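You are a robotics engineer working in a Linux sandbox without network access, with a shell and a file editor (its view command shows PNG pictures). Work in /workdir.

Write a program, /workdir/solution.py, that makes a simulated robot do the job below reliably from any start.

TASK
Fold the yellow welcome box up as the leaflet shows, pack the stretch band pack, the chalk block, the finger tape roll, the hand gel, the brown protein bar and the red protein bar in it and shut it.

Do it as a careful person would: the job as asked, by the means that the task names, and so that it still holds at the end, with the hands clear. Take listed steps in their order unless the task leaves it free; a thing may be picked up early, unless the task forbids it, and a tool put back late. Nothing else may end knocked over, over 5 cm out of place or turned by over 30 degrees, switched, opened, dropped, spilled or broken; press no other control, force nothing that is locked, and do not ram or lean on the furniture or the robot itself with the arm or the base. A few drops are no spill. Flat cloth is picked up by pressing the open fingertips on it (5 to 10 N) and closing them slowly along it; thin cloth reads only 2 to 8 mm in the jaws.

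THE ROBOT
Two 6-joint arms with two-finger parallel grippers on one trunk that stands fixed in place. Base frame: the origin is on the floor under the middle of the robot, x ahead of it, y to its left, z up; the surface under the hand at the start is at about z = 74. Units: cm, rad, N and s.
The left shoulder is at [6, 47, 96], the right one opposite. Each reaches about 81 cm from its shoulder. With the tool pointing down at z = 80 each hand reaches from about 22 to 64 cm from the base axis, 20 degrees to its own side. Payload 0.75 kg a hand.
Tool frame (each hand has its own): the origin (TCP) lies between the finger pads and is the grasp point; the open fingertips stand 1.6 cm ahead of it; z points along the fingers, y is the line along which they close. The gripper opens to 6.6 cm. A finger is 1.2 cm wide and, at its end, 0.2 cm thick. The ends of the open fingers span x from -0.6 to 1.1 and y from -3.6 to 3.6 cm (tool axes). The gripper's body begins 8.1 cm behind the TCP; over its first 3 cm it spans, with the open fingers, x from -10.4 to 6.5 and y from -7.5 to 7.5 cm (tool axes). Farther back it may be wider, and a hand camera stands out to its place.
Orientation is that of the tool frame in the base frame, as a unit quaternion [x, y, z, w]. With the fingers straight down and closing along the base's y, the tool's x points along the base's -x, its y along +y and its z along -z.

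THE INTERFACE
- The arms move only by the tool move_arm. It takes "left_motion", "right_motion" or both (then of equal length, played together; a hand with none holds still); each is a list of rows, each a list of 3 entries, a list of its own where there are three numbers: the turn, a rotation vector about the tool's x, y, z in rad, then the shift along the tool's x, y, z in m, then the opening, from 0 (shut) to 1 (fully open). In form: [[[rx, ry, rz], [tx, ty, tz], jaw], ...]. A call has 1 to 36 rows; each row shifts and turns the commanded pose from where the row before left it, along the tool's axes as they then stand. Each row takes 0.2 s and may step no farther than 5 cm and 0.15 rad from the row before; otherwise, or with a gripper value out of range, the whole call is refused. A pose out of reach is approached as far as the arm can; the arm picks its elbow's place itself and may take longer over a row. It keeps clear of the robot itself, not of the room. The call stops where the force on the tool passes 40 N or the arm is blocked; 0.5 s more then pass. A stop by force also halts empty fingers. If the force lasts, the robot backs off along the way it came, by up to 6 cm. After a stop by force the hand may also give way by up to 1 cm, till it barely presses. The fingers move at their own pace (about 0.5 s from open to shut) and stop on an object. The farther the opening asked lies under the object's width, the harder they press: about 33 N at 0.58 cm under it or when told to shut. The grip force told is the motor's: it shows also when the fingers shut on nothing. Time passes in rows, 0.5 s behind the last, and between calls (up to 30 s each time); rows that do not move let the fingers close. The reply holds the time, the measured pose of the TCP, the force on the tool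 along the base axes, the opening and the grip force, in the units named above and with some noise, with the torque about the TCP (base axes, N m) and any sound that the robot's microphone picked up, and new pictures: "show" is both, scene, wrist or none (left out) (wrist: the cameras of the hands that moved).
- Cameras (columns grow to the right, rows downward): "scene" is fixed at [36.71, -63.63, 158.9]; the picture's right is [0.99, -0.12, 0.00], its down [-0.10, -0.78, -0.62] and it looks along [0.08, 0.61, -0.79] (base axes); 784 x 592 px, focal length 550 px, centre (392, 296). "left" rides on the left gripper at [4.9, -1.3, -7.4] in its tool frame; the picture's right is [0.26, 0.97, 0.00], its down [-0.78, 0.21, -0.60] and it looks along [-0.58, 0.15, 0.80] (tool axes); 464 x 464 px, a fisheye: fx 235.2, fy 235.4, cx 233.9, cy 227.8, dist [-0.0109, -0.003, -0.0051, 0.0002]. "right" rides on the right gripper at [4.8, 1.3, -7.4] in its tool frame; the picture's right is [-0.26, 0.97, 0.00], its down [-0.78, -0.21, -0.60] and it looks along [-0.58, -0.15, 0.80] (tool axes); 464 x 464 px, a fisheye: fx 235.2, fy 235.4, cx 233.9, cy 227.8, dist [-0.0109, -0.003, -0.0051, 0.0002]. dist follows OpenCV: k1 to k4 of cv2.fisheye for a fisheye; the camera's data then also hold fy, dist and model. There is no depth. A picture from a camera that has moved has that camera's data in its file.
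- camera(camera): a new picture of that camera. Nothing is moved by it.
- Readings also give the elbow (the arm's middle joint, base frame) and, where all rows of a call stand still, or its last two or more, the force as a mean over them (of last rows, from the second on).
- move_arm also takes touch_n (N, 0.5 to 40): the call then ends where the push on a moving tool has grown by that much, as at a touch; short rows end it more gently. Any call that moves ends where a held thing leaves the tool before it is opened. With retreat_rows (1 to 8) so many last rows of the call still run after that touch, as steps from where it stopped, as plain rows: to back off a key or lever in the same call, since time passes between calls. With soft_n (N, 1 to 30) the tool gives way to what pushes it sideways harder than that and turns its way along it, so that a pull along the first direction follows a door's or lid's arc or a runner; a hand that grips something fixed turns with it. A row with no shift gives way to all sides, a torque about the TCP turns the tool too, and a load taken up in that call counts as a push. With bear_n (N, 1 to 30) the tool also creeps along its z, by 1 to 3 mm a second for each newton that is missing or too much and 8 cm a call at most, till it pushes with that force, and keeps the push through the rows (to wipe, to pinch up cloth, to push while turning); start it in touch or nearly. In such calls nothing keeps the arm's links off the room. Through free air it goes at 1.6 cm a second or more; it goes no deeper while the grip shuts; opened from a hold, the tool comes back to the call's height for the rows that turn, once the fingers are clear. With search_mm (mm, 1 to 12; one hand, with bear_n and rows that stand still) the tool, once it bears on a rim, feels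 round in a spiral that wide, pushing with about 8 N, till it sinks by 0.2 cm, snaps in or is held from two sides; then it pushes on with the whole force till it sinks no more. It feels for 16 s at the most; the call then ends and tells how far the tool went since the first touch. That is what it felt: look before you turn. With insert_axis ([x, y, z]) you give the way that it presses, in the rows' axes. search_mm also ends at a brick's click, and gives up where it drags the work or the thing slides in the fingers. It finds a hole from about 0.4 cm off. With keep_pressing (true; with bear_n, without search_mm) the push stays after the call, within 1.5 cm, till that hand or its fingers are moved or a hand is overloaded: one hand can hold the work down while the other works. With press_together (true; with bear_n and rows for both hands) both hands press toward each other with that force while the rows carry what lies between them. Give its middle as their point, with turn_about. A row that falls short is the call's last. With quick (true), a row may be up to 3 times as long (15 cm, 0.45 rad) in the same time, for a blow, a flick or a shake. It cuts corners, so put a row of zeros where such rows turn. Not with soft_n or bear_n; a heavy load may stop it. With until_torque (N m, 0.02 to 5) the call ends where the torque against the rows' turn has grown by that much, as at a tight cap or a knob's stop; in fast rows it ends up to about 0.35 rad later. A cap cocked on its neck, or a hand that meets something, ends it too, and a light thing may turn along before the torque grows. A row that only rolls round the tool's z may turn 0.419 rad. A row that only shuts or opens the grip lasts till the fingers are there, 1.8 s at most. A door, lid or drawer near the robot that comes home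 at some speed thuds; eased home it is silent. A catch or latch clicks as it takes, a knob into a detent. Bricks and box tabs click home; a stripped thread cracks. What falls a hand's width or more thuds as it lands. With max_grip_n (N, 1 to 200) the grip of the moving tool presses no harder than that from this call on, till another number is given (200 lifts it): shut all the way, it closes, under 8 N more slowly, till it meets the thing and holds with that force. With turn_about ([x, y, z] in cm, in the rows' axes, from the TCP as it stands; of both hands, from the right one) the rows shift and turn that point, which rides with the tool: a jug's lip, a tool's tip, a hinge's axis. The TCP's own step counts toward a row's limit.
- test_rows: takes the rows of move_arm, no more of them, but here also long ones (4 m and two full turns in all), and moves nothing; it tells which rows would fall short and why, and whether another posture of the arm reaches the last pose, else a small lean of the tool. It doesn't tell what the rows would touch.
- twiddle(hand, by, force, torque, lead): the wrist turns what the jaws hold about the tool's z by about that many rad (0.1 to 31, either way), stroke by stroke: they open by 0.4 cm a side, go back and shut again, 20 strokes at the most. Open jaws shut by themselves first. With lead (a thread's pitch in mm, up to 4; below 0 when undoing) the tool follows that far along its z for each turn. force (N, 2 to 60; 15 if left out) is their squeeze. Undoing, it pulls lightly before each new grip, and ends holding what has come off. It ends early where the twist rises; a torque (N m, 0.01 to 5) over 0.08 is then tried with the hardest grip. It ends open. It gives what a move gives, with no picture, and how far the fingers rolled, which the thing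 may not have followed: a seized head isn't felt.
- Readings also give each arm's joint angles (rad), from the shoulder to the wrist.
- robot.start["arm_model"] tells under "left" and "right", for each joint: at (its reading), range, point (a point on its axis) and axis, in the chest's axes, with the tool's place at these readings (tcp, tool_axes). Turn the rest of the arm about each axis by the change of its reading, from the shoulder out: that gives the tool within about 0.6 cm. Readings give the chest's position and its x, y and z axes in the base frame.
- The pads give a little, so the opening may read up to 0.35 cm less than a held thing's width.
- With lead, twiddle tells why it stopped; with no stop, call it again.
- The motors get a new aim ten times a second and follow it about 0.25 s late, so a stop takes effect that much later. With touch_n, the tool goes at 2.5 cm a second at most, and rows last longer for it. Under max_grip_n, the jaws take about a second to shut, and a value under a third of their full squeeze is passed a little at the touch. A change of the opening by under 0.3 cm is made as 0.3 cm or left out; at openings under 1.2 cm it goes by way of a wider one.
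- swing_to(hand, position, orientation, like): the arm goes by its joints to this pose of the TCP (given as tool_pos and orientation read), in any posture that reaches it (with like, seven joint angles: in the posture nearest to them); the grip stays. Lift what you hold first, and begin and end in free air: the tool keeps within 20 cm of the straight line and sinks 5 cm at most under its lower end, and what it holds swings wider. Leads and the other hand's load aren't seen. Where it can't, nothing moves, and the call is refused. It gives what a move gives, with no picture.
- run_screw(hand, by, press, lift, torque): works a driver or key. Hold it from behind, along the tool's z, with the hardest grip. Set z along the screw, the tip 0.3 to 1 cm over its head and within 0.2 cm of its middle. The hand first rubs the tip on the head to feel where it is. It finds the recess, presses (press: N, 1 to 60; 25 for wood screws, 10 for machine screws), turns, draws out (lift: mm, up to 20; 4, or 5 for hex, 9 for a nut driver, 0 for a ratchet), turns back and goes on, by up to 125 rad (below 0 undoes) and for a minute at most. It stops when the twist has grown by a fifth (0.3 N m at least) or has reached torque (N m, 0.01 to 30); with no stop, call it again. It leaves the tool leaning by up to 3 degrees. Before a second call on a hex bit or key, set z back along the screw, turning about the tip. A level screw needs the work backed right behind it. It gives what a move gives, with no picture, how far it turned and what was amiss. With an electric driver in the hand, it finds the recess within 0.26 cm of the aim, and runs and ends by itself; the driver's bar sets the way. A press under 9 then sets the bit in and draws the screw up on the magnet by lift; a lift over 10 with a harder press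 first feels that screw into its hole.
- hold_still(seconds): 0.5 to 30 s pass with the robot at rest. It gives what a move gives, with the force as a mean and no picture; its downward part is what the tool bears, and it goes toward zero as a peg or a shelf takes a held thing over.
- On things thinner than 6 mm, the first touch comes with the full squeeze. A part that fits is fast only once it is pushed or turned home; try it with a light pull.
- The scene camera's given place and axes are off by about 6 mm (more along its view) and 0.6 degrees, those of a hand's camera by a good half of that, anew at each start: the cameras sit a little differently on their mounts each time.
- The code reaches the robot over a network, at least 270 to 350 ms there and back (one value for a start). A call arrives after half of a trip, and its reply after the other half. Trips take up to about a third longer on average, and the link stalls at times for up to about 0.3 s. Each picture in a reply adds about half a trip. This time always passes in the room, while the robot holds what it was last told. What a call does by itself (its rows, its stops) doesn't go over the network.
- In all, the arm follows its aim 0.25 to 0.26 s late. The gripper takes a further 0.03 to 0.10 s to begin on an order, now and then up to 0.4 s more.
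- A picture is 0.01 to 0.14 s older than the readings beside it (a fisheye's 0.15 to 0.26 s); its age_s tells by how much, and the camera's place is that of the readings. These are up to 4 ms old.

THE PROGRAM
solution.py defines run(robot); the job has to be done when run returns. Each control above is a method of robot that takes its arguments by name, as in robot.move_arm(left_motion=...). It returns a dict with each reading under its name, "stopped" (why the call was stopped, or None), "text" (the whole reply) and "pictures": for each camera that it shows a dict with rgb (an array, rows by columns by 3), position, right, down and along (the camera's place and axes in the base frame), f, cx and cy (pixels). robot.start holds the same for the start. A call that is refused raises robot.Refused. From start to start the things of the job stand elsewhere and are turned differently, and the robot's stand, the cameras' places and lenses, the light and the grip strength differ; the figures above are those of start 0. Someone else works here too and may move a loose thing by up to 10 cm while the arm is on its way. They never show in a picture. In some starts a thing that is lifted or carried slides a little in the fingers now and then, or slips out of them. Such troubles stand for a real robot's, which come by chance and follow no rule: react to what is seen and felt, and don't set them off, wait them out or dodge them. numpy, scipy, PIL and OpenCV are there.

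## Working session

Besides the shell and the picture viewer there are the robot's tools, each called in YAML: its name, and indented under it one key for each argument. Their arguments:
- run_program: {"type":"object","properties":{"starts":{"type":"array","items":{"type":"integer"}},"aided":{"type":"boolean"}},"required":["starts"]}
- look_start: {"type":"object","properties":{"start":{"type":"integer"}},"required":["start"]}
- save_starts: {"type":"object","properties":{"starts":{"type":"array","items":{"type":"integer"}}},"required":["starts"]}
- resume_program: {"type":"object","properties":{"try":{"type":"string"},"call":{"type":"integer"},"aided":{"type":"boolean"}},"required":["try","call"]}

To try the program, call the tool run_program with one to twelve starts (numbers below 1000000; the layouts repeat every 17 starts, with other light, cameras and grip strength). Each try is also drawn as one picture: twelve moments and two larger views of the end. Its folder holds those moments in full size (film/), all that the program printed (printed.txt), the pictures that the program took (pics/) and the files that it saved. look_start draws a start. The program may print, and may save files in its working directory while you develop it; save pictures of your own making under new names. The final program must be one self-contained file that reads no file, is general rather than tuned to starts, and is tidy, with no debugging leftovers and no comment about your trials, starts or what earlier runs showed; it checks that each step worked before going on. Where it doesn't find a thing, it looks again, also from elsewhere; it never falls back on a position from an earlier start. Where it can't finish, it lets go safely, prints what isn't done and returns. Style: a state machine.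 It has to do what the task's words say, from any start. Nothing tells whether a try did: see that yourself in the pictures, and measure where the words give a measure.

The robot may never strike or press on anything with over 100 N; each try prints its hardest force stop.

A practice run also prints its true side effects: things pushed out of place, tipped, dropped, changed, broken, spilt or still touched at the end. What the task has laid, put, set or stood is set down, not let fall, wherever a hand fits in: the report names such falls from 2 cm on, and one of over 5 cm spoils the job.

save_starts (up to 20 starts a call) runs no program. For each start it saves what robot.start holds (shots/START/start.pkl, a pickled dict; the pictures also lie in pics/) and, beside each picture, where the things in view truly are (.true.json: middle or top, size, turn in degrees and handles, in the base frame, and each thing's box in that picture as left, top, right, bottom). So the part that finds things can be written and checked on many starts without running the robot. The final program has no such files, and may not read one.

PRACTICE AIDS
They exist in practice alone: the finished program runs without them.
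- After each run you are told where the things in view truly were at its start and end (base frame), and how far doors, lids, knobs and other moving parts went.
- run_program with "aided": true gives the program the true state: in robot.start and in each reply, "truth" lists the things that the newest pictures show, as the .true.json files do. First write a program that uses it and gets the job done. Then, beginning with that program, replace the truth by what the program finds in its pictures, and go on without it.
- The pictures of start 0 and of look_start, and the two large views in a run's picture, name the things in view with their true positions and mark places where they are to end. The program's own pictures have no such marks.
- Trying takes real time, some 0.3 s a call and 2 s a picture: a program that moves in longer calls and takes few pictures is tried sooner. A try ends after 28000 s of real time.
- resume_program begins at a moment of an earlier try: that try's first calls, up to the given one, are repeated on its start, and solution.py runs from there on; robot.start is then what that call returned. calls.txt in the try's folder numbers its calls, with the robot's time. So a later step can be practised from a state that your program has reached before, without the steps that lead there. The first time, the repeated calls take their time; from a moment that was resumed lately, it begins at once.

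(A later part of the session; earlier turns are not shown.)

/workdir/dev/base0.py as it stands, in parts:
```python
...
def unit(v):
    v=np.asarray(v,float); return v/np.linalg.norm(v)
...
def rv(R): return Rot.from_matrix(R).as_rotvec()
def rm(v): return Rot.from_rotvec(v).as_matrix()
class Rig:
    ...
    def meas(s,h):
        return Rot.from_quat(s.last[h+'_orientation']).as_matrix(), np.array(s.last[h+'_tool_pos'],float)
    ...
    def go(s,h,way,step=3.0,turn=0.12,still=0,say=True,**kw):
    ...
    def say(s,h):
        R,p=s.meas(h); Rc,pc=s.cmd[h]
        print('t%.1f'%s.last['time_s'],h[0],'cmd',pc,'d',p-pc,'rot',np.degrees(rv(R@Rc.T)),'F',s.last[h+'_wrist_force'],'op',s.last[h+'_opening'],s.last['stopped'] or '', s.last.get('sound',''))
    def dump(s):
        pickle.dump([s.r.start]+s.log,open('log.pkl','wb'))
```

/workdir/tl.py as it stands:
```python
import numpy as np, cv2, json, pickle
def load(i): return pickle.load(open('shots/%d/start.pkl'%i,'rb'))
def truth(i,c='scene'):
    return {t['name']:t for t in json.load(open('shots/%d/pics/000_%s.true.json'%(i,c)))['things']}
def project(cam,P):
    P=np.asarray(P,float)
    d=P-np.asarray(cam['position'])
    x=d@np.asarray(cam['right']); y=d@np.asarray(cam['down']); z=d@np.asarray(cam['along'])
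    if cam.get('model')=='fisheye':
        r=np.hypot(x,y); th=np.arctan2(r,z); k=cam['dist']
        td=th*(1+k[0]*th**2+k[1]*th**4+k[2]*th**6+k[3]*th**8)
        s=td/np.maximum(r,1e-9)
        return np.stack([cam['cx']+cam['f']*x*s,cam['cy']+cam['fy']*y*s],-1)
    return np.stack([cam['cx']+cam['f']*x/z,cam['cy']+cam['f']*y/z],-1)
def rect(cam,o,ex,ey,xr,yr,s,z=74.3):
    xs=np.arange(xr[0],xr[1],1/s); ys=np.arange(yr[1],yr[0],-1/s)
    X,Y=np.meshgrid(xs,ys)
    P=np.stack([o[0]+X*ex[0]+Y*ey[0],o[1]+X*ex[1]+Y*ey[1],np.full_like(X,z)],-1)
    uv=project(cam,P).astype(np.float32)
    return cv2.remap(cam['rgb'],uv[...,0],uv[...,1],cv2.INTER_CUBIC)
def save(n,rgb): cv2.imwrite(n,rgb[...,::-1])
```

View /workdir/runs/002_start0/film.png

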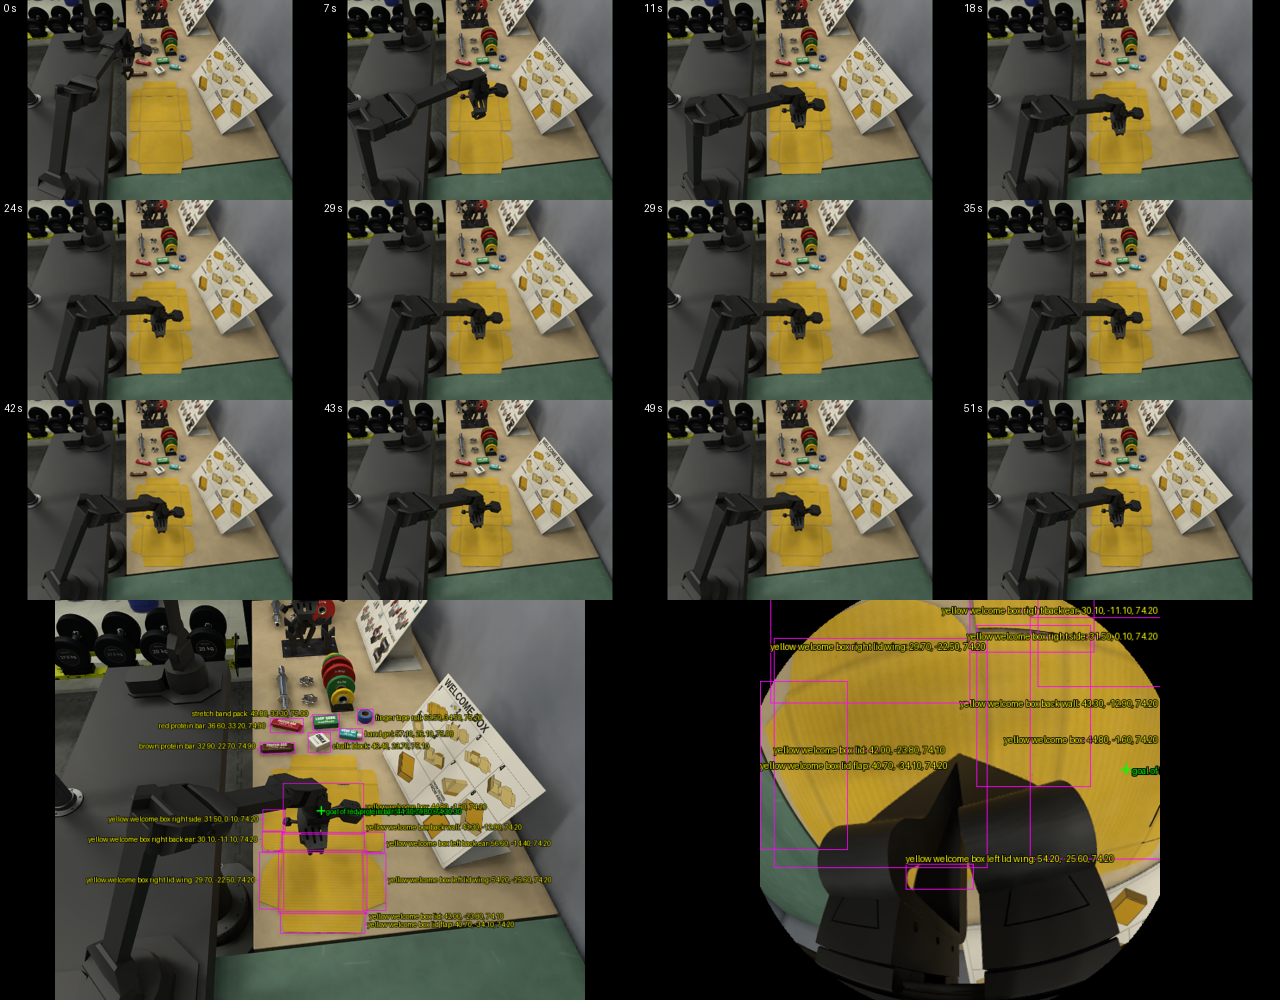

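```bash
cd /workdir; python3 -c "
import cv2, numpy as np
a=[cv2.imread('runs/002_start0/pics/%s_right.png'%n) for n in ['004','006','025']]
b=cv2.imread('shots/10/pics/000_scene.png')[0:300,400:784]; c=cv2.imread('shots/6/pics/000_scene.png')[0:220,480:784]; d=cv2.imread('shots/8/pics/000_scene.png')[100:360,280:520]
top=np.hstack(a)
bot=np.hstack([cv2.resize(x,(int(x.shape[1]*380/x.shape[0]),380),interpolation=cv2.INTER_CUBIC) for x in (b,c,d)])
bot=(255*(bot/255.)**0.55).astype(np.uint8)
bot=np.pad(bot,((0,0),(0,max(0,top.shape[1]-bot.shape[1])),(0,0)))[:,:top.shape[1]]
cv2.imwrite('v/a.png',np.vstack([top,bot]))
"
```

```text
(no output)
```

View /workdir/v/a.png

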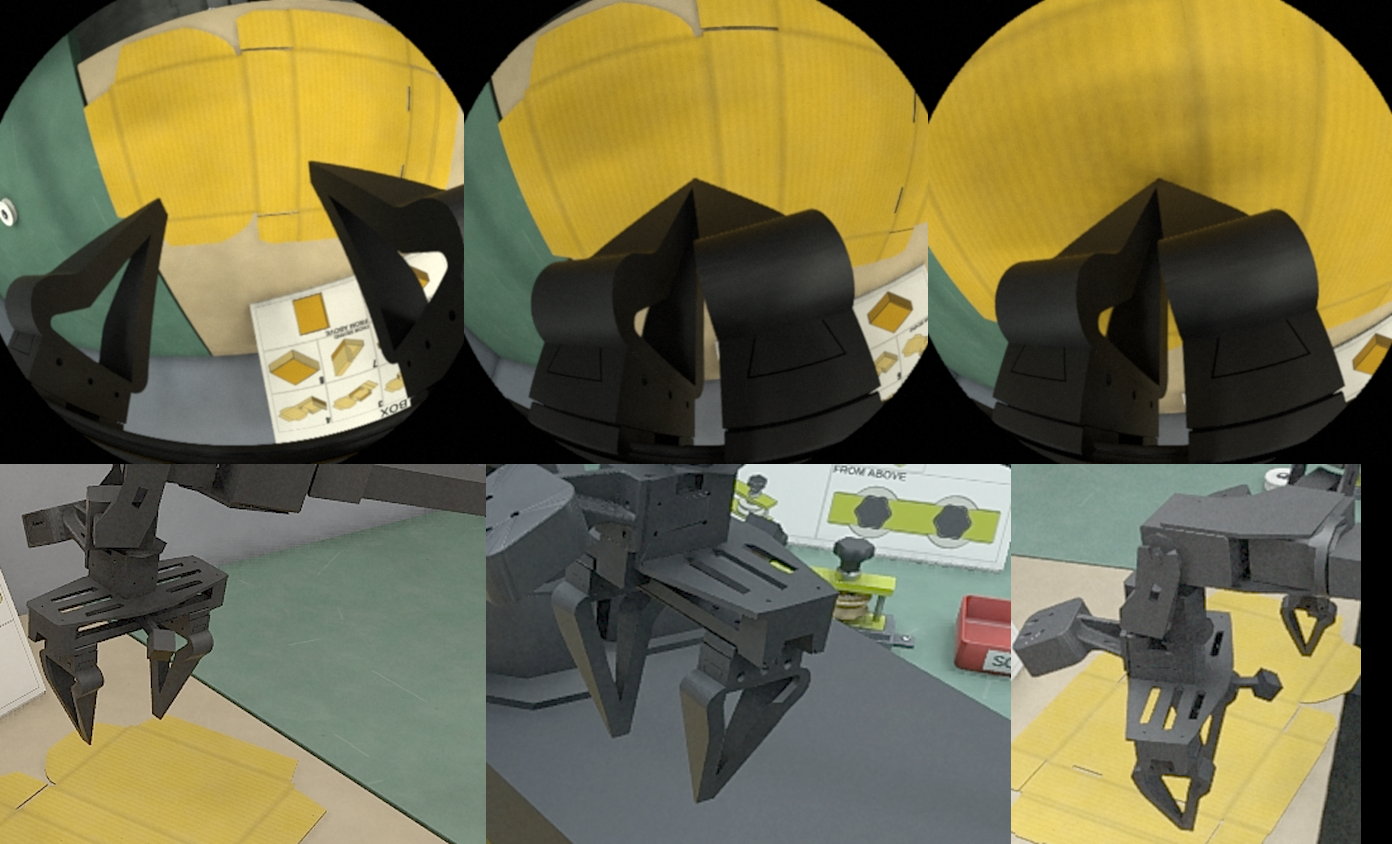

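```bash
cd /workdir; python3 -c "
from tl import *
out=[]
for z,ids in [(74,[0,1,7]),(83.3,[0,1,7])]:
  ims=[]
  for i in ids:
    s=load(i)
    im=rect(s['pictures']['scene'],[0,0],[1,0],[0,1],(-15,95),(-75,75),4,z=z).copy()
    im=(255*(im/255.)**0.6).astype(np.uint8)
    for x in range(-10,95,10):
        cv2.line(im,(int((x+15)*4),0),(int((x+15)*4),600),(255,0,0) if x==20 else (0,255,255),1) if x in(20,60) else None; cv2.putText(im,str(x),(int((x+15)*4)-8,12),0,0.4,(255,0,0))
    for y in range(-70,75,10):
        cv2.putText(im,str(y),(2,int((75-y)*4)+4),0,0.4,(255,0,0))
    ims.append(im)
  out.append(np.hstack(ims))
save('v/r.png',np.vstack(out))
"
```

```text
(no output)
```

View /workdir/v/r.png

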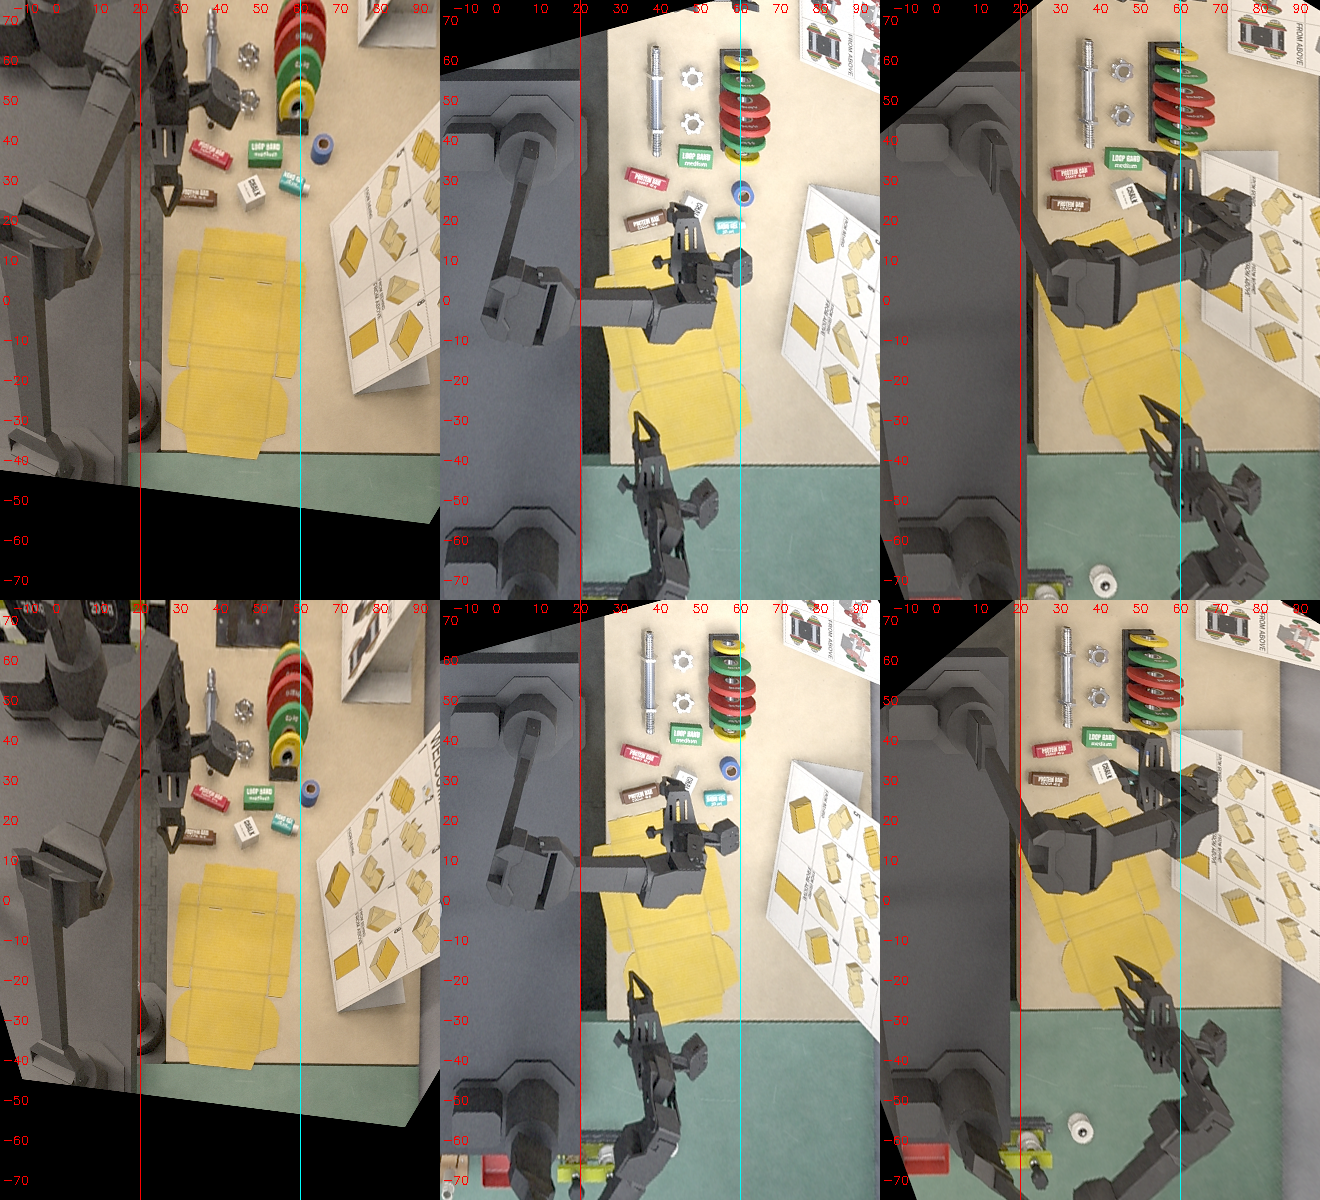

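```bash
cd /workdir; cat >> dev/base0.py <<'EOF'
Z=np.array([0,0,1.0])
SH={'left':np.array([6,47,96.]),'right':np.array([6,-47,96.])}
def T(g):
    return {t['name'].replace('yellow welcome box','').strip():t for t in g.last.get('truth',[])}
def angles(g):
    t=T(g); b=t.get('')
    print('   BOX',b and (b['centre'],b['yaw'],b['tilt']),{k:v['now'] for k,v in t.items() if 'now' in v and abs(v['now'])>0.7})
class BF:
    def __init__(s,g):
        b=T(g)['']; a=np.radians(b['yaw']+180)
        s.o=np.array([b['centre'][0],b['centre'][1],74.0]); s.u=np.array([np.cos(a),np.sin(a),0]); s.v=np.array([-np.sin(a),np.cos(a),0])
    def __call__(s,u,v,z=0): return s.o+u*s.u+v*s.v+z*Z
def at(R,tip,loc): return np.asarray(tip,float)-R@np.asarray(loc,float)
def tilt(d,deg):
    d=unit([d[0],d[1],0]); a=np.radians(deg); return d*np.sin(a)-Z*np.cos(a)
def frx(z,x):
    z=unit(z); x=np.asarray(x,float); x=unit(x-z*(x@z)); return np.stack([x,np.cross(z,x),z],1)
def touch(g,h,d,dist,n=4,**kw):
    R,p=g.cmd[h]; d=unit(d)
    g.go(h,[(None,p+d*dist,None)],step=0.4,touch_n=n,say=False,**kw)
    if g.last['stopped']:
        m=g.meas(h)[1]; g.cmd[h]=(R,p+d*((m-p)@d))
    g.say(h)
def hold(g,h,P,deg=35,press=1.3):
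    d=P-SH[h]; R=frx(tilt(d,deg),-unit([d[0],d[1],0]))
    g.go(h,[(R,at(R,P+Z*10,[0.2,0,1.6]),0),(R,at(R,P+Z*2,[0.2,0,1.6]),0)])
    touch(g,h,-Z,4)
    g.go(h,[(None,g.cmd[h][1]-Z*press,None)],step=0.5,still=2)
EOF
cat > dev/e2.py <<'EOF'
def run(robot):
    g=Rig(robot); B=BF(g)
    h='right'
    R=frx(tilt(B.v,35),-B.u); L=[0.2,-3.4,1.6]
    g.go(h,[(R,at(R,B(-13.8,-15.8,15),L),1)])
    hold(g,'left',B(0,3,0.3))
    g.go(h,[(R,at(R,B(-13.8,-15.8,2),L),1)],show='both'); angles(g)
    touch(g,h,-Z,4)
    print('tip',g.meas(h)[1]+g.meas(h)[0]@L)
    p0=g.cmd[h][1].copy()-Z*0.8
    g.go(h,[(R,p0,1)],still=2,show='both'); angles(g)
    for k in range(1,7):
        g.go(h,[(R,p0+B.v*0.5*k,1)],step=0.3,still=2,show='wrist'); angles(g)
    p1=g.cmd[h][1].copy()
    for k in range(1,7):
        g.go(h,[(R,p1+Z*0.5*k+B.v*0.1*k,1)],step=0.3,still=2,show='wrist'); angles(g)
    for v,z in [(-11,3),(-10,3.5),(-9,4),(-8.3,4)]:
        g.go(h,[(R,at(R,B(-13.8,v,z),L),1)],step=0.5,still=2,show='wrist'); angles(g)
    g.go(h,[(R,at(R,B(-13.8,-16,4),L),1)],step=0.5,still=2,show='both'); angles(g)
    g.dump()
EOF
cat dev/base0.py dev/e2.py > solution.py
```

```text
(no output)
```

run_program:
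  starts: [0]
  aided: true

```text
start 0: the program ran to its end; ended at 52 s after 24 calls; force stops 1, the hardest at 41 N; side effects: none; picture: runs/003_start0/film.png
truly, at the start (base frame, cm): yellow welcome box middle [43.5, -4.7, 74.1], turned 175.0 degrees; stretch band pack middle [49.8, 33.3, 75.0], turned 0.0 degrees; yellow welcome box inside top [43.4, -4.9, 74.3], turned 175.0 degrees; chalk block middle [46.4, 23.7, 75.1], turned -64.0 degrees; finger tape roll middle [63.5, 34.5, 75.2], turned -74.0 degrees; hand gel middle [57.1, 26.1, 75.0], turned -20.0 degrees; brown protein bar middle [32.9, 22.7, 74.9], turned -3.0 degrees; red protein bar middle [36.6, 33.2, 74.9], turned -24.0 degrees; yellow welcome box right side middle [30.1, -3.5, 74.1], turned to 0.0 degrees (shut 90.0, open 0.0); yellow welcome box right front ear middle [31.2, 7.7, 74.1], turned to -0.0 degrees (shut 90.0, open 0.0); yellow welcome box right back ear middle [29.1, -14.7, 74.1], turned to 0.0 degrees (shut 90.0, open 0.0); yellow welcome box front wall middle [44.6, 6.6, 74.1], turned to -0.0 degrees (shut 90.0, open 0.0); yellow welcome box wall top middle [44.8, 9.7, 74.1], turned to -0.0 degrees (shut 90.0, open 0.0); small yellow plate middle [56.5, 40.5, 78.6], turned 0.0 degrees; medium green plate middle [56.5, 44.9, 79.6], turned 0.0 degrees; yellow welcome box inner wall middle [45.1, 12.7, 74.1], turned to -0.0 degrees (shut 90.0, open 0.0)
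truly, at the end (base frame, cm): yellow welcome box middle [43.8, -4.5, 74.1], turned 173.0 degrees; stretch band pack middle [49.8, 33.3, 75.0], turned 0.0 degrees; yellow welcome box inside top [43.8, -4.7, 74.3], turned 173.0 degrees; chalk block middle [46.4, 23.7, 75.1], turned -64.0 degrees; finger tape roll middle [63.5, 34.5, 75.2], turned -74.0 degrees; hand gel middle [57.1, 26.1, 75.0], turned -20.0 degrees; brown protein bar middle [32.9, 22.7, 74.9], turned -3.0 degrees; red protein bar middle [36.6, 33.2, 74.9], turned -24.0 degrees; yellow welcome box front wall middle [45.1, 6.8, 74.2], turned to 0.0 degrees (shut 90.0, open 0.0); yellow welcome box right back ear middle [29.1, -14.1, 74.2], turned to 0.0 degrees (shut 90.0, open 0.0); yellow welcome box right lid wing middle [28.8, -25.6, 74.2], turned to 0.0 degrees (shut 90.0, open 0.0); yellow welcome box wall top middle [45.5, 9.9, 74.2], turned to -0.0 degrees (shut 90.0, open 0.0); yellow welcome box right side middle [30.5, -2.9, 74.2], turned to 0.0 degrees (shut 90.0, open 0.0); yellow welcome box back wall middle [42.4, -15.9, 74.1], turned to -0.0 degrees (shut 90.0, open 0.0); yellow welcome box left side middle [57.1, -6.1, 74.2], turned to 0.0 degrees (shut 90.0, open 0.0); yellow welcome box inner wall middle [45.9, 12.9, 74.2], turned to -0.0 degrees (shut 90.0, open 0.0)
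truly, parts that move: yellow welcome box right side turns from 90 (shut) to 0 (open) degrees: 0 at the start, 0 to 0 on the way, 0 at the end; yellow welcome box right front ear turns from 90 (shut) to 0 (open) degrees: -0 at the start, -0 to -0 on the way, 0 at the end; yellow welcome box right back ear turns from 90 (shut) to 0 (open) degrees: 0 at the start, 0 to 0 on the way, 0 at the end; yellow welcome box front wall turns from 90 (shut) to 0 (open) degrees: -0 at the start, -0 to -0 on the way, 0 at the end; yellow welcome box wall top turns from 90 (shut) to 0 (open) degrees: -0 at the start, -0 to -0 on the way, -0 at the end; yellow welcome box inner wall turns from 90 (shut) to 0 (open) degrees: -0 at the start, -0 to -0 on the way, -0 at the end; yellow welcome box right lid wing turns from 90 (shut) to 0 (open) degrees: 0 at the start, 0 to 0 on the way, 0 at the end; yellow welcome box back wall turns from 90 (shut) to 0 (open) degrees: -0 at the start, -0 to -0 on the way, -0 at the end
3] F [1.1, 0.6, 1.6] op 6.6 stopped in row 4 (right hand): the force on the tool passed its limit at 41 N (the readings are from after the stop); the commanded pose is now the measured one 
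   BOX ([43.6, -5.0, 74.1], 174.0, 0) {}
t22.0 r cmd [ 28.87 -15.9   76.38] d [ 0.37 -1.09  0.82] rot [ 0.83  0.29 -1.75] F [-4.0, -6.3, 6.5] op 6.59  
   BOX ([43.6, -5.0, 74.1], 174.0, 0) {}
t23.8 r cmd [ 28.91 -15.4   76.38] d [ 0.38 -1.57  0.81] rot [ 0.62  0.55 -2.16] F [-6.5, -13.5, 12.5] op 6.6  
   BOX ([43.6, -5.0, 74.1], 174.0, 0) {}
t25.7 r cmd [ 28.96 -14.9   76.38] d [ 0.62 -1.51  0.8 ] rot [ 0.47  0.4  -2.44] F [-4.1, -13.3, 10.9] op 6.6  
   BOX ([43.6, -5.0, 74.1], 174.0, 0) {}
t27.5 r cmd [ 29.   -14.41  76.38] d [ 0.39 -1.03  0.87] rot [ 0.71  0.08 -1.46] F [-2.4, -3.9, 2.8] op 6.6  
   BOX ([43.8, -4.5, 74.2], 173.0, 0) {}
t29.4 r cmd [ 29.01 -14.31  76.88] d [ 0.19 -1.08  0.33] rot [ 0.23  0.61 -1.53] F [0.1, -1.8, -1.8] op 6.6  
   BOX ([43.8, -4.5, 74.1], 173.0, 0) {}
t31.2 r cmd [ 29.02 -14.21  77.38] d [ 0.15 -1.18  0.21] rot [ 0.13  0.8  -1.36] F [0.3, -1.1, -4.5] op 6.6  
   BOX ([43.8, -4.5, 74.1], 173.0, 0) {}
t33.1 r cmd [ 29.03 -14.11  77.88] d [ 0.15 -1.22  0.24] rot [ 0.13  0.8  -1.36] F [0.4, -1.1, -4.2] op 6.6  
   BOX ([43.8, -4.5, 74.1], 173.0, 0) {}
t34.9 r cmd [ 29.03 -14.01  78.38] d [ 0.13 -1.27  0.22] rot [ 0.13  0.94 -1.43] F [-0.8, -0.7, -3.9] op 6.6  
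   BOX ([43.8, -4.5, 74.1], 173.0, 0) {}
t36.8 r cmd [ 29.04 -13.91  78.88] d [ 0.1  -1.27  0.18] rot [ 0.02  0.84 -1.47] F [0.5, -1.2, -4.4] op 6.6  
   BOX ([43.8, -4.5, 74.1], 173.0, 0) {}
t38.7 r cmd [ 29.05 -13.81  79.38] d [ 0.12 -1.22  0.17] rot [ 0.13  0.94 -1.43] F [0.1, -1.3, -3.5] op 6.6  
   BOX ([43.8, -4.5, 74.1], 173.0, 0) {}
t40.7 r cmd [ 29.16 -12.61  80.26] d [ 0.2  -1.28  0.17] rot [ 0.02  0.95 -1.44] F [0.3, -1.0, -3.2] op 6.6  
   BOX ([43.8, -4.5, 74.1], 173.0, 0) {}
t42.8 r cmd [ 29.24 -11.62  80.76] d [ 0.13 -1.35  0.18] rot [ 0.02  0.95 -1.44] F [-0.8, -0.5, -3.5] op 6.6  
   BOX ([43.8, -4.5, 74.1], 173.0, 0) {}
t44.8 r cmd [ 29.33 -10.62  81.26] d [ 0.25 -1.25  0.29] rot [ 0.12  0.54 -1.32] F [-0.1, -2.5, -1.7] op 6.6  
   BOX ([43.8, -4.5, 74.1], 173.0, 0) {}
t46.7 r cmd [29.39 -9.92 81.26] d [ 0.36 -1.23  0.75] rot [ 0.47  0.28 -1.28] F [-3.1, -4.2, 0.9] op 6.6  
   BOX ([43.8, -4.5, 74.1], 173.0, 0) {}
t51.4 r cmd [ 28.72 -17.59  81.26] d [ 0.12 -0.54  0.61] rot [ 0.69  0.31 -1.02] F [3.0, 4.0, -2.9] op 6.6  
   BOX ([43.8, -4.5, 74.1], 173.0, 0) {}
```

```bash
cd /workdir; cut -c1-230 runs/003_start0/printed.txt | head -18; cat > mont.py <<'EOF'
import sys,cv2,numpy as np,glob,os
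def mont(files,cols,out='v/a.png',w=None,gam=1.0):
    ims=[]
    for f in files:
        im=cv2.imread(f)
        if w: im=cv2.resize(im,(w,int(im.shape[0]*w/im.shape[1])),interpolation=cv2.INTER_AREA)
        im=(255*(im/255.)**gam).astype(np.uint8)
        cv2.putText(im,os.path.basename(f)[:-4],(4,14),0,0.5,(255,255,255),1)
        ims.append(im)
    H=max(i.shape[0] for i in ims); W=max(i.shape[1] for i in ims)
    ims=[np.pad(i,((0,H-i.shape[0]),(0,W-i.shape[1]),(0,0))) for i in ims]
    while len(ims)%cols: ims.append(np.zeros_like(ims[0]))
    cv2.imwrite(out,np.vstack([np.hstack(ims[k:k+cols]) for k in range(0,len(ims),cols)]))
if __name__=='__main__':
    d=sorted(glob.glob('runs/%s*'%sys.argv[1]))[-1]; cols=int(sys.argv[2]); w=int(sys.argv[3]) or None
    fs=[]
    for a in sys.argv[4:]:
        fs+=sorted(glob.glob(d+'/'+(a if '/' in a else 'pics/'+a)+'*.png'))
    mont(fs,cols,w=w,gam=0.8)
EOF
ls runs/003_start0/pics | grep png | tr '\n' ' '; python3 mont.py 003 3 0 006_r 008_r 008_s 011_r 013_r 016_r
```

```text
t2.1 r cmd [ 28.74 -17.39  92.26] d [0.07 0.24 0.08] rot [ 0.2  -0.12  0.4 ] F [4.2, 4.0, -1.2] op 6.6  
t6.4 l cmd [43.3  -1.12 77.73] d [0.25 0.38 0.15] rot [ 0.86 -0.31 -0.13] F [-1.3, 2.8, 2.2] op 0.0  
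t8.3 l cmd [43.3  -1.12 76.08] d [0.15 0.5  0.  ] rot [ 1.28  0.04 -0.03] F [2.0, -1.0, -2.2] op 0.0 stopped in row 5 (left hand): the force on the tool changed by as much as was asked; the commanded pose now lies on the row's lin
t10.1 l cmd [43.3  -1.12 74.78] d [0.35 0.28 1.25] rot [ 0.58 -0.58 -0.07] F [-4.3, 7.0, 6.9] op 0.0  
t12.0 r cmd [ 28.74 -17.39  79.26] d [0.28 0.61 0.48] rot [ 1.13 -0.27  0.36] F [1.0, 0.6, 2.0] op 6.6  
   BOX ([43.6, -4.9, 74.1], 174.0, 0) {}
t14.9 r cmd [ 28.74 -17.39  77.18] d [0.27 0.35 0.  ] rot [ 0.42  0.04 -0.15] F [1.0, 0.6, -0.7] op 6.56 stopped in row 8 (right hand): the force on the tool changed by as much as was asked; the commanded pose now lies on the row'
tip [ 28.64 -18.86  73.91]
t16.4 r cmd [ 28.74 -17.39  76.38] d [0.32 0.38 0.8 ] rot [ 1.01 -0.53 -0.32] F [-5.9, -10.8, 23.5] op 6.56  
   BOX ([43.6, -5.0, 74.1], 174.0, 0) {}
t18.4 r cmd [ 28.78 -16.9   76.38] d [ 0.31 -0.12  0.79] rot [ 1.02 -0.43 -0.65] F [-8.5, -17.9, 26.9] op 6.55  
   BOX ([43.6, -5.0, 74.1], 174.0, 0) {}
t20.1 r cmd [ 28.82 -16.4   76.38] d [ 0.36 -0.59  0.83] rot [ 1.07 -0.04 -1.13] F [1.1, 0.6, 1.6] op 6.6 stopped in row 4 (right hand): the force on the tool passed its limit at 41 N (the readings are from after the stop); the co
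   BOX ([43.6, -5.0, 74.1], 174.0, 0) {}
t22.0 r cmd [ 28.87 -15.9   76.38] d [ 0.37 -1.09  0.82] rot [ 0.83  0.29 -1.75] F [-4.0, -6.3, 6.5] op 6.59  
   BOX ([43.6, -5.0, 74.1], 174.0, 0) {}
t23.8 r cmd [ 28.91 -15.4   76.38] d [ 0.38 -1.57  0.81] rot [ 0.62  0.55 -2.16] F [-6.5, -13.5, 12.5] op 6.6  
   BOX ([43.6, -5.0, 74.1], 174.0, 0) {}
000_left.png 000_right.png 000_scene.png 006_right.png 006_scene.png 008_right.png 008_scene.png 009_right.png 010_right.png 011_right.png 013_right.png 014_right.png 015_right.png 017_right.png 018_right.png 019_right.png 021_right.png 022_right.png 023_right.png 025_right.png 026_right.png 027_right.png 029_right.png 030_right.png 030_scene.png 
```

View /workdir/v/a.png

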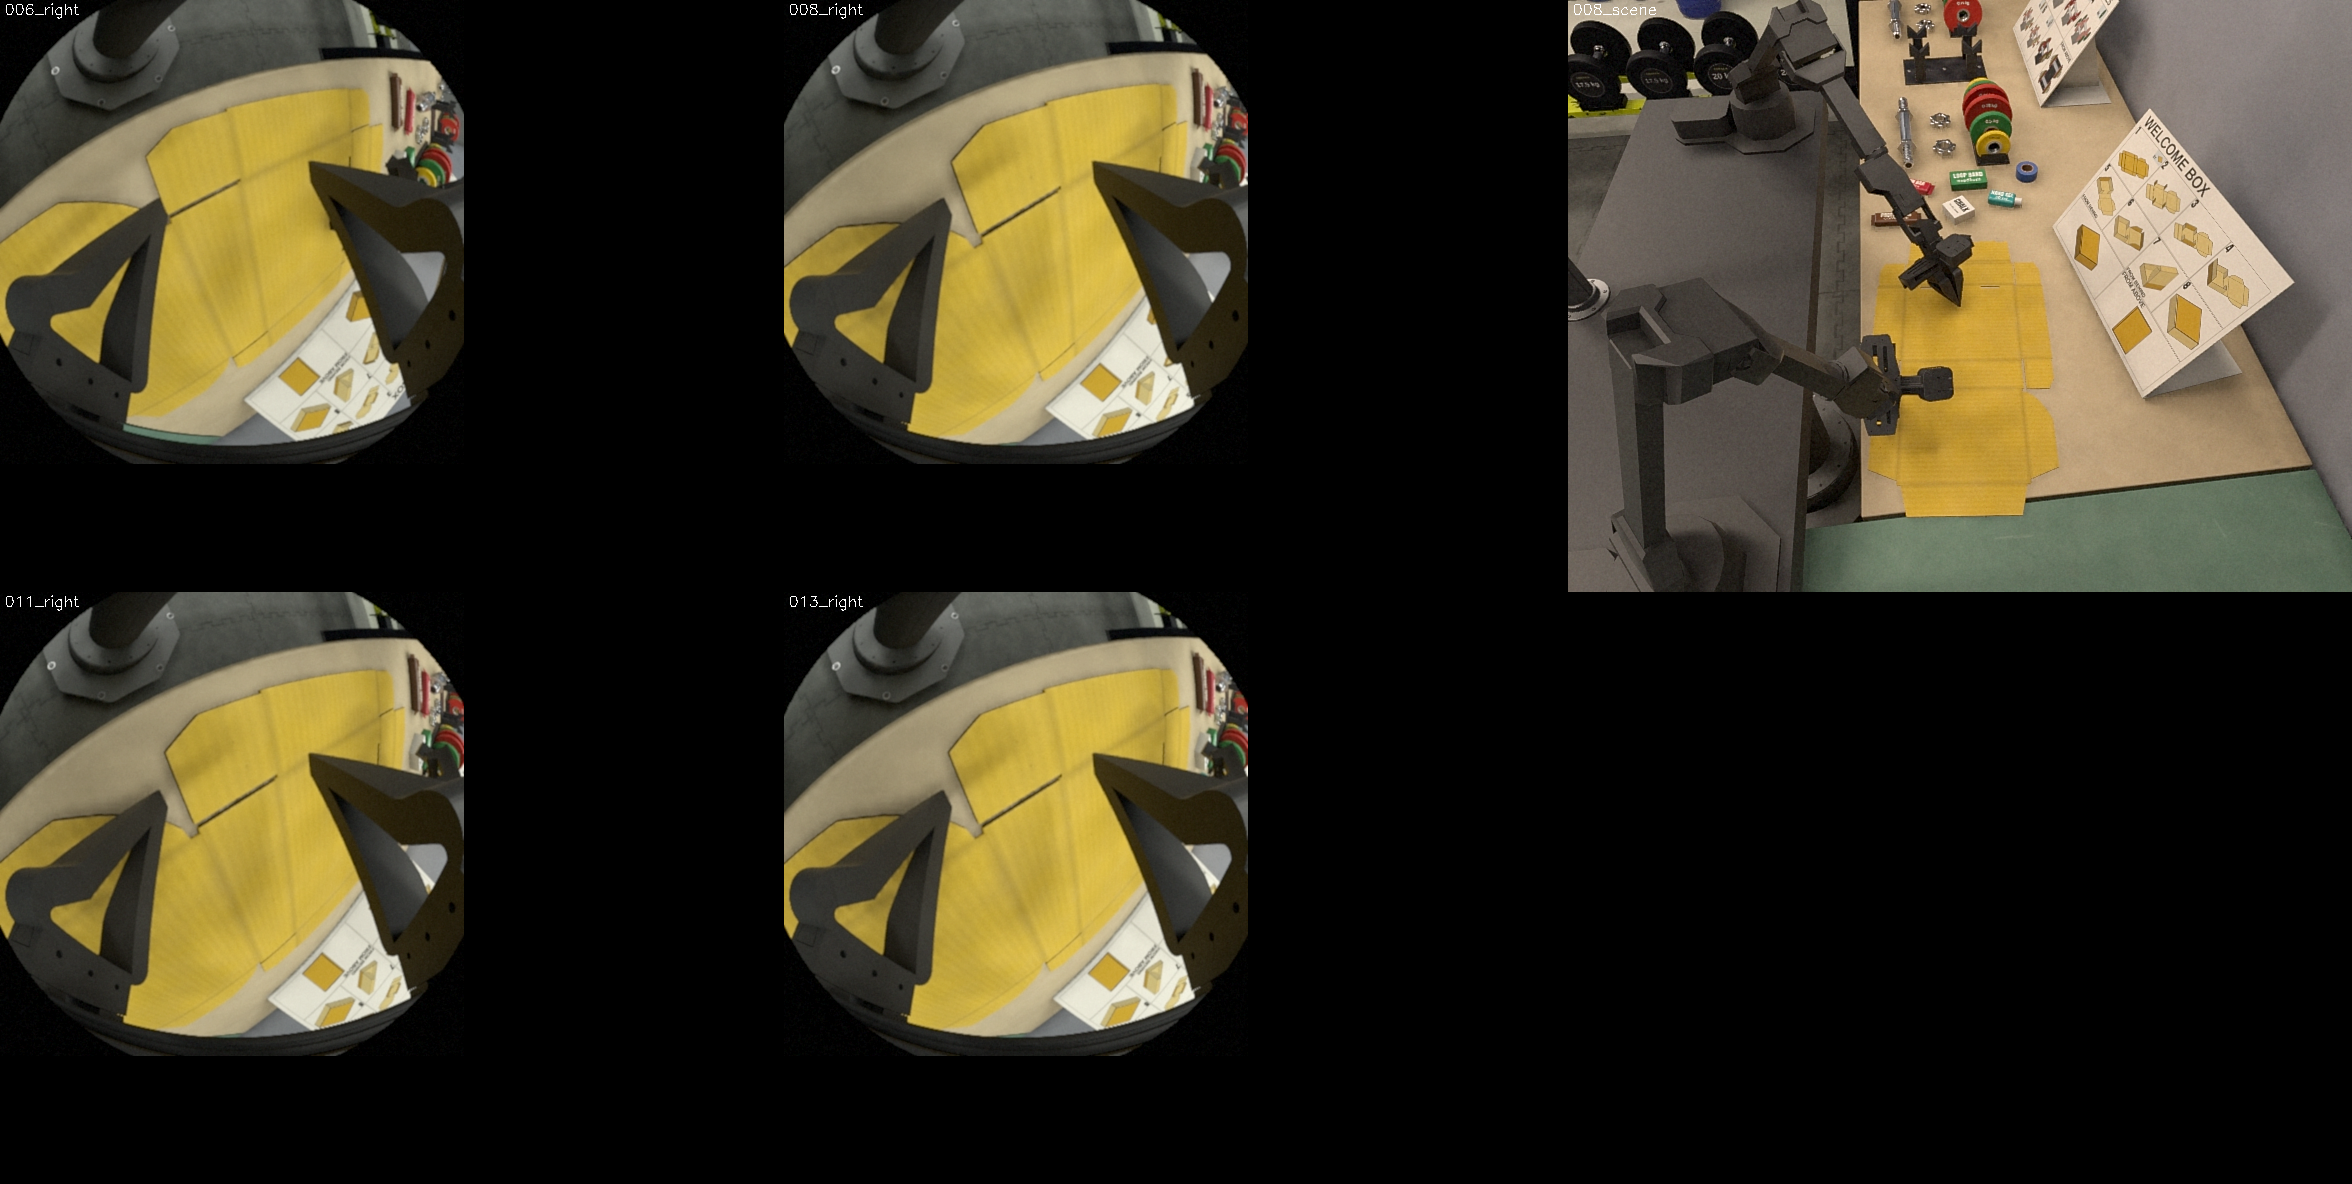

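```bash
cd /workdir; cat > dev/kin0.py <<'EOF'
class Kin:
    IDX=[0,1,3,4,5,6]
    def __init__(s,model,chest=(0,0,96)):
        i=s.IDX
        s.q0=np.array(model['at'])[i]; s.lim=np.array(model['range'])[i]
        s.pt=np.array(model['point'])[i]+chest; s.ax=np.array([unit(a) for a in np.array(model['axis'])[i]])
        s.p0=np.array(model['tcp'])+chest; s.R0=Rot.from_matrix(np.array(model['tool_axes']).T).as_matrix()
    def fk(s,q):
        R=np.eye(3); t=np.zeros(3); ax=[]; pt=[]
        for k in range(6):
            ax.append(R@s.ax[k]); pt.append(R@s.pt[k]+t)
            r=rm(s.ax[k]*(q[k]-s.q0[k])); t=R@(s.pt[k]-r@s.pt[k])+t; R=R@r
        p=R@s.p0+t; ax=np.array(ax)
        J=np.vstack([np.cross(ax,p-np.array(pt)).T,ax.T])
        return R@s.R0,p,J
    def ik(s,R,p,q):
        q=np.array(q,float)
        for _ in range(60):
            R1,p1,J=s.fk(q); e=np.r_[p-p1,20*rv(R@R1.T)]
            if np.linalg.norm(e)<1e-4: break
            J=J*np.array([1,1,1,20,20,20])[:,None]
            d=np.linalg.solve(J.T@J+0.05*np.eye(6),J.T@e); d*=min(1,0.3/np.abs(d).max())
            q=np.clip(q+d,s.lim[:,0],s.lim[:,1])
        return q,np.linalg.norm(e)
EOF
cat > dev/e3.py <<'EOF'
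def run(robot):
    g=Rig(robot); rng=np.random.default_rng(int(robot.start['left_tool_pos'][0]*100))
    data=[]
    for h in ('right','left'):
        K=Kin(robot.start['arm_model'][h]); sg=1 if h=='left' else -1
        q=np.array(g.last[h+'_joint angles'])[Kin.IDX]
        for i in range(9):
            while True:
                P=np.array([rng.uniform(32,52),rng.uniform(-25,5) if h=='right' else rng.uniform(-5,15),rng.uniform(83,90)])
                a=rng.uniform(0,6.28); d=unit((P-SH[h])*[1,1,0])
                z=unit(tilt([np.cos(a),np.sin(a)],rng.uniform(0,30))+0.3*d)
                R=frx(z,rm(Z*rng.uniform(-1.3,1.3))@-d)
                q1,e=K.ik(R,P,q)
                if e<0.01 and q1[2]>0.4 and q1[4]>0.3: break
            q=q1
            g.go(h,[(R,P,1)],still=2,show='wrist',say=False); data.append((h,g.cmd[h],g.last))
            for k in range(3):
                q=q+rng.choice([-1,1],6)*0.03
                R,P,_=K.fk(q)
                g.go(h,[(R,P,1)],step=0.5,turn=0.03,still=2,say=False,show='wrist' if k==2 else 'none'); data.append((h,g.cmd[h],g.last))
        g.go(h,[(frx(-Z,[-1,0,0]),[35,sg*40,100],1)],say=False)
    pickle.dump((robot.start,data),open('data.pkl','wb'))
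EOF
cat dev/base0.py dev/kin0.py dev/e3.py > solution.py
```

```text
(no output)
```

run_program:
  starts: [0,3]
  aided: true

```text
start 0: the program ran to its end; ended at 201 s after 74 calls; force stops 0; side effects: none; picture: runs/004_start0/film.png
truly, at the start (base frame, cm): yellow welcome box middle [43.5, -4.7, 74.1], turned 175.0 degrees; stretch band pack middle [49.8, 33.3, 75.0], turned 0.0 degrees; yellow welcome box inside top [43.4, -4.9, 74.3], turned 175.0 degrees; chalk block middle [46.4, 23.7, 75.1], turned -64.0 degrees; finger tape roll middle [63.5, 34.5, 75.2], turned -74.0 degrees; hand gel middle [57.1, 26.1, 75.0], turned -20.0 degrees; brown protein bar middle [32.9, 22.7, 74.9], turned -3.0 degrees; red protein bar middle [36.6, 33.2, 74.9], turned -24.0 degrees; yellow welcome box right side middle [30.1, -3.5, 74.1], turned to 0.0 degrees (shut 90.0, open 0.0); yellow welcome box right front ear middle [31.2, 7.7, 74.1], turned to -0.0 degrees (shut 90.0, open 0.0); yellow welcome box right back ear middle [29.1, -14.7, 74.1], turned to 0.0 degrees (shut 90.0, open 0.0); yellow welcome box front wall middle [44.6, 6.6, 74.1], turned to -0.0 degrees (shut 90.0, open 0.0); yellow welcome box wall top middle [44.8, 9.7, 74.1], turned to -0.0 degrees (shut 90.0, open 0.0); small yellow plate middle [56.5, 40.5, 78.6], turned 0.0 degrees; medium green plate middle [56.5, 44.9, 79.6], turned 0.0 degrees; yellow welcome box inner wall middle [45.1, 12.7, 74.1], turned to -0.0 degrees (shut 90.0, open 0.0)
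truly, at the end (base frame, cm): yellow welcome box middle [43.5, -4.7, 74.1], turned 175.0 degrees; stretch band pack middle [49.8, 33.3, 75.0], turned 0.0 degrees; yellow welcome box inside top [43.4, -4.9, 74.3], turned 175.0 degrees; chalk block middle [46.4, 23.7, 75.1], turned -64.0 degrees; finger tape roll middle [63.5, 34.5, 75.2], turned -74.0 degrees; hand gel middle [57.1, 26.1, 75.0], turned -20.0 degrees; brown protein bar middle [32.9, 22.7, 74.9], turned -3.0 degrees; red protein bar middle [36.6, 33.2, 74.9], turned -24.0 degrees; yellow welcome box lid flap middle [40.3, -37.4, 74.1], turned to 0.0 degrees (shut 90.0, open 0.0); dumbbell bar middle [36.5, 52.0, 76.1], turned 89.0 degrees; star collar middle [45.5, 46.0, 74.9], turned -56.0 degrees; yellow welcome box lid middle [41.3, -27.0, 74.1], turned to 0.0 degrees (shut 90.0, open 0.0); yellow welcome box right lid wing middle [29.0, -26.1, 74.1], turned to 0.0 degrees (shut 90.0, open 0.0); medium green plate middle [56.5, 44.9, 79.6], turned 0.0 degrees; small yellow plate middle [56.5, 40.5, 78.6], turned 0.0 degrees; large red plate middle [56.5, 49.3, 80.3], turned 0.0 degrees
truly, parts that move: yellow welcome box right side turns from 90 (shut) to 0 (open) degrees: 0 at the start, 0 to 0 on the way, 0 at the end; yellow welcome box right front ear turns from 90 (shut) to 0 (open) degrees: -0 at the start, -0 to -0 on the way, -0 at the end; yellow welcome box right back ear turns from 90 (shut) to 0 (open) degrees: 0 at the start, 0 to 0 on the way, 0 at the end; yellow welcome box front wall turns from 90 (shut) to 0 (open) degrees: -0 at the start, -0 to -0 on the way, -0 at the end; yellow welcome box wall top turns from 90 (shut) to 0 (open) degrees: -0 at the start, -0 to -0 on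 the way, -0 at the end; yellow welcome box inner wall turns from 90 (shut) to 0 (open) degrees: -0 at the start, -0 to -0 on the way, -0 at the end; yellow welcome box back wall turns from 90 (shut) to 0 (open) degrees: -0 at the start, -0 to -0 on the way, -0 at the end; yellow welcome box lid turns from 90 (shut) to 0 (open) degrees: 0 at the start, 0 to 0 on the way, 0 at the end

start 3: the program ran to its end; ended at 197 s after 74 calls; force stops 0; side effects: none; picture: runs/004_start3/film.png
truly, at the start (base frame, cm): yellow welcome box middle [48.1, -2.6, 74.1], turned -173.0 degrees; stretch band pack middle [48.2, 34.0, 75.0], turned -4.0 degrees; yellow welcome box inside top [48.2, -2.8, 74.3], turned -173.0 degrees; chalk block middle [46.3, 25.7, 75.1], turned -90.0 degrees; finger tape roll middle [58.4, 33.1, 75.2], turned -111.0 degrees; hand gel middle [54.7, 25.3, 75.0], turned 11.0 degrees; brown protein bar middle [35.7, 26.8, 74.9], turned 11.0 degrees; red protein bar middle [36.2, 33.7, 74.9], turned -3.0 degrees; yellow welcome box right front ear middle [33.4, 6.9, 74.1], turned to -0.0 degrees (shut 90.0, open 0.0); yellow welcome box right side middle [34.8, -4.3, 74.1], turned to 0.0 degrees (shut 90.0, open 0.0); yellow welcome box right back ear middle [36.3, -15.5, 74.1], turned to 0.0 degrees (shut 90.0, open 0.0); yellow welcome box front wall middle [46.7, 8.7, 74.1], turned to -0.0 degrees (shut 90.0, open 0.0); yellow welcome box wall top middle [46.3, 11.8, 74.1], turned to -0.0 degrees (shut 90.0, open 0.0); yellow welcome box inner wall middle [45.9, 14.8, 74.1], turned to -0.0 degrees (shut 90.0, open 0.0); small yellow plate middle [56.5, 40.5, 78.6], turned 0.0 degrees; medium green plate middle [56.5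, 44.9, 79.6], turned 0.0 degrees
truly, at the end (base frame, cm): yellow welcome box middle [48.1, -2.6, 74.1], turned -173.0 degrees; stretch band pack middle [48.2, 34.0, 75.0], turned -4.0 degrees; yellow welcome box inside top [48.2, -2.8, 74.3], turned -173.0 degrees; chalk block middle [46.3, 25.7, 75.1], turned -90.0 degrees; finger tape roll middle [58.4, 33.1, 75.2], turned -111.0 degrees; hand gel middle [54.7, 25.3, 75.0], turned 11.0 degrees; brown protein bar middle [35.7, 26.8, 74.9], turned 11.0 degrees; red protein bar middle [36.2, 33.7, 74.9], turned -3.0 degrees; dumbbell bar middle [36.5, 52.0, 76.1], turned 89.0 degrees; star collar middle [45.5, 46.0, 74.9], turned -56.0 degrees; yellow welcome box right lid wing middle [38.7, -26.6, 74.1], turned to 0.0 degrees (shut 90.0, open 0.0); medium green plate middle [56.5, 44.9, 79.6], turned 0.0 degrees; small yellow plate middle [56.5, 40.5, 78.6], turned 0.0 degrees; large red plate middle [56.5, 49.3, 80.3], turned 0.0 degrees; yellow welcome box lid flap middle [52.3, -35.1, 74.1], turned to 0.0 degrees (shut 90.0, open 0.0); star collar middle [45.5, 57.0, 74.9], turned -90.0 degrees
truly, parts that move: yellow welcome box right front ear turns from 90 (shut) to 0 (open) degrees: -0 at the start, -0 to -0 on the way, -0 at the end; yellow welcome box right side turns from 90 (shut) to 0 (open) degrees: 0 at the start, 0 to 0 on the way, 0 at the end; yellow welcome box right back ear turns from 90 (shut) to 0 (open) degrees: 0 at the start, 0 to 0 on the way, 0 at the end; yellow welcome box front wall turns from 90 (shut) to 0 (open) degrees: -0 at the start, -0 to -0 on the way, -0 at the end; yellow welcome box wall top turns from 90 (shut) to 0 (open) degrees: -0 at the start, -0 to -0 on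 the way, -0 at the end; yellow welcome box inner wall turns from 90 (shut) to 0 (open) degrees: -0 at the start, -0 to -0 on the way, -0 at the end; yellow welcome box back wall turns from 90 (shut) to 0 (open) degrees: -0 at the start, -0 to -0 on the way, -0 at the end; yellow welcome box lid turns from 90 (shut) to 0 (open) degrees: 0 at the start, 0 to 0 on the way, 0 at the end
```

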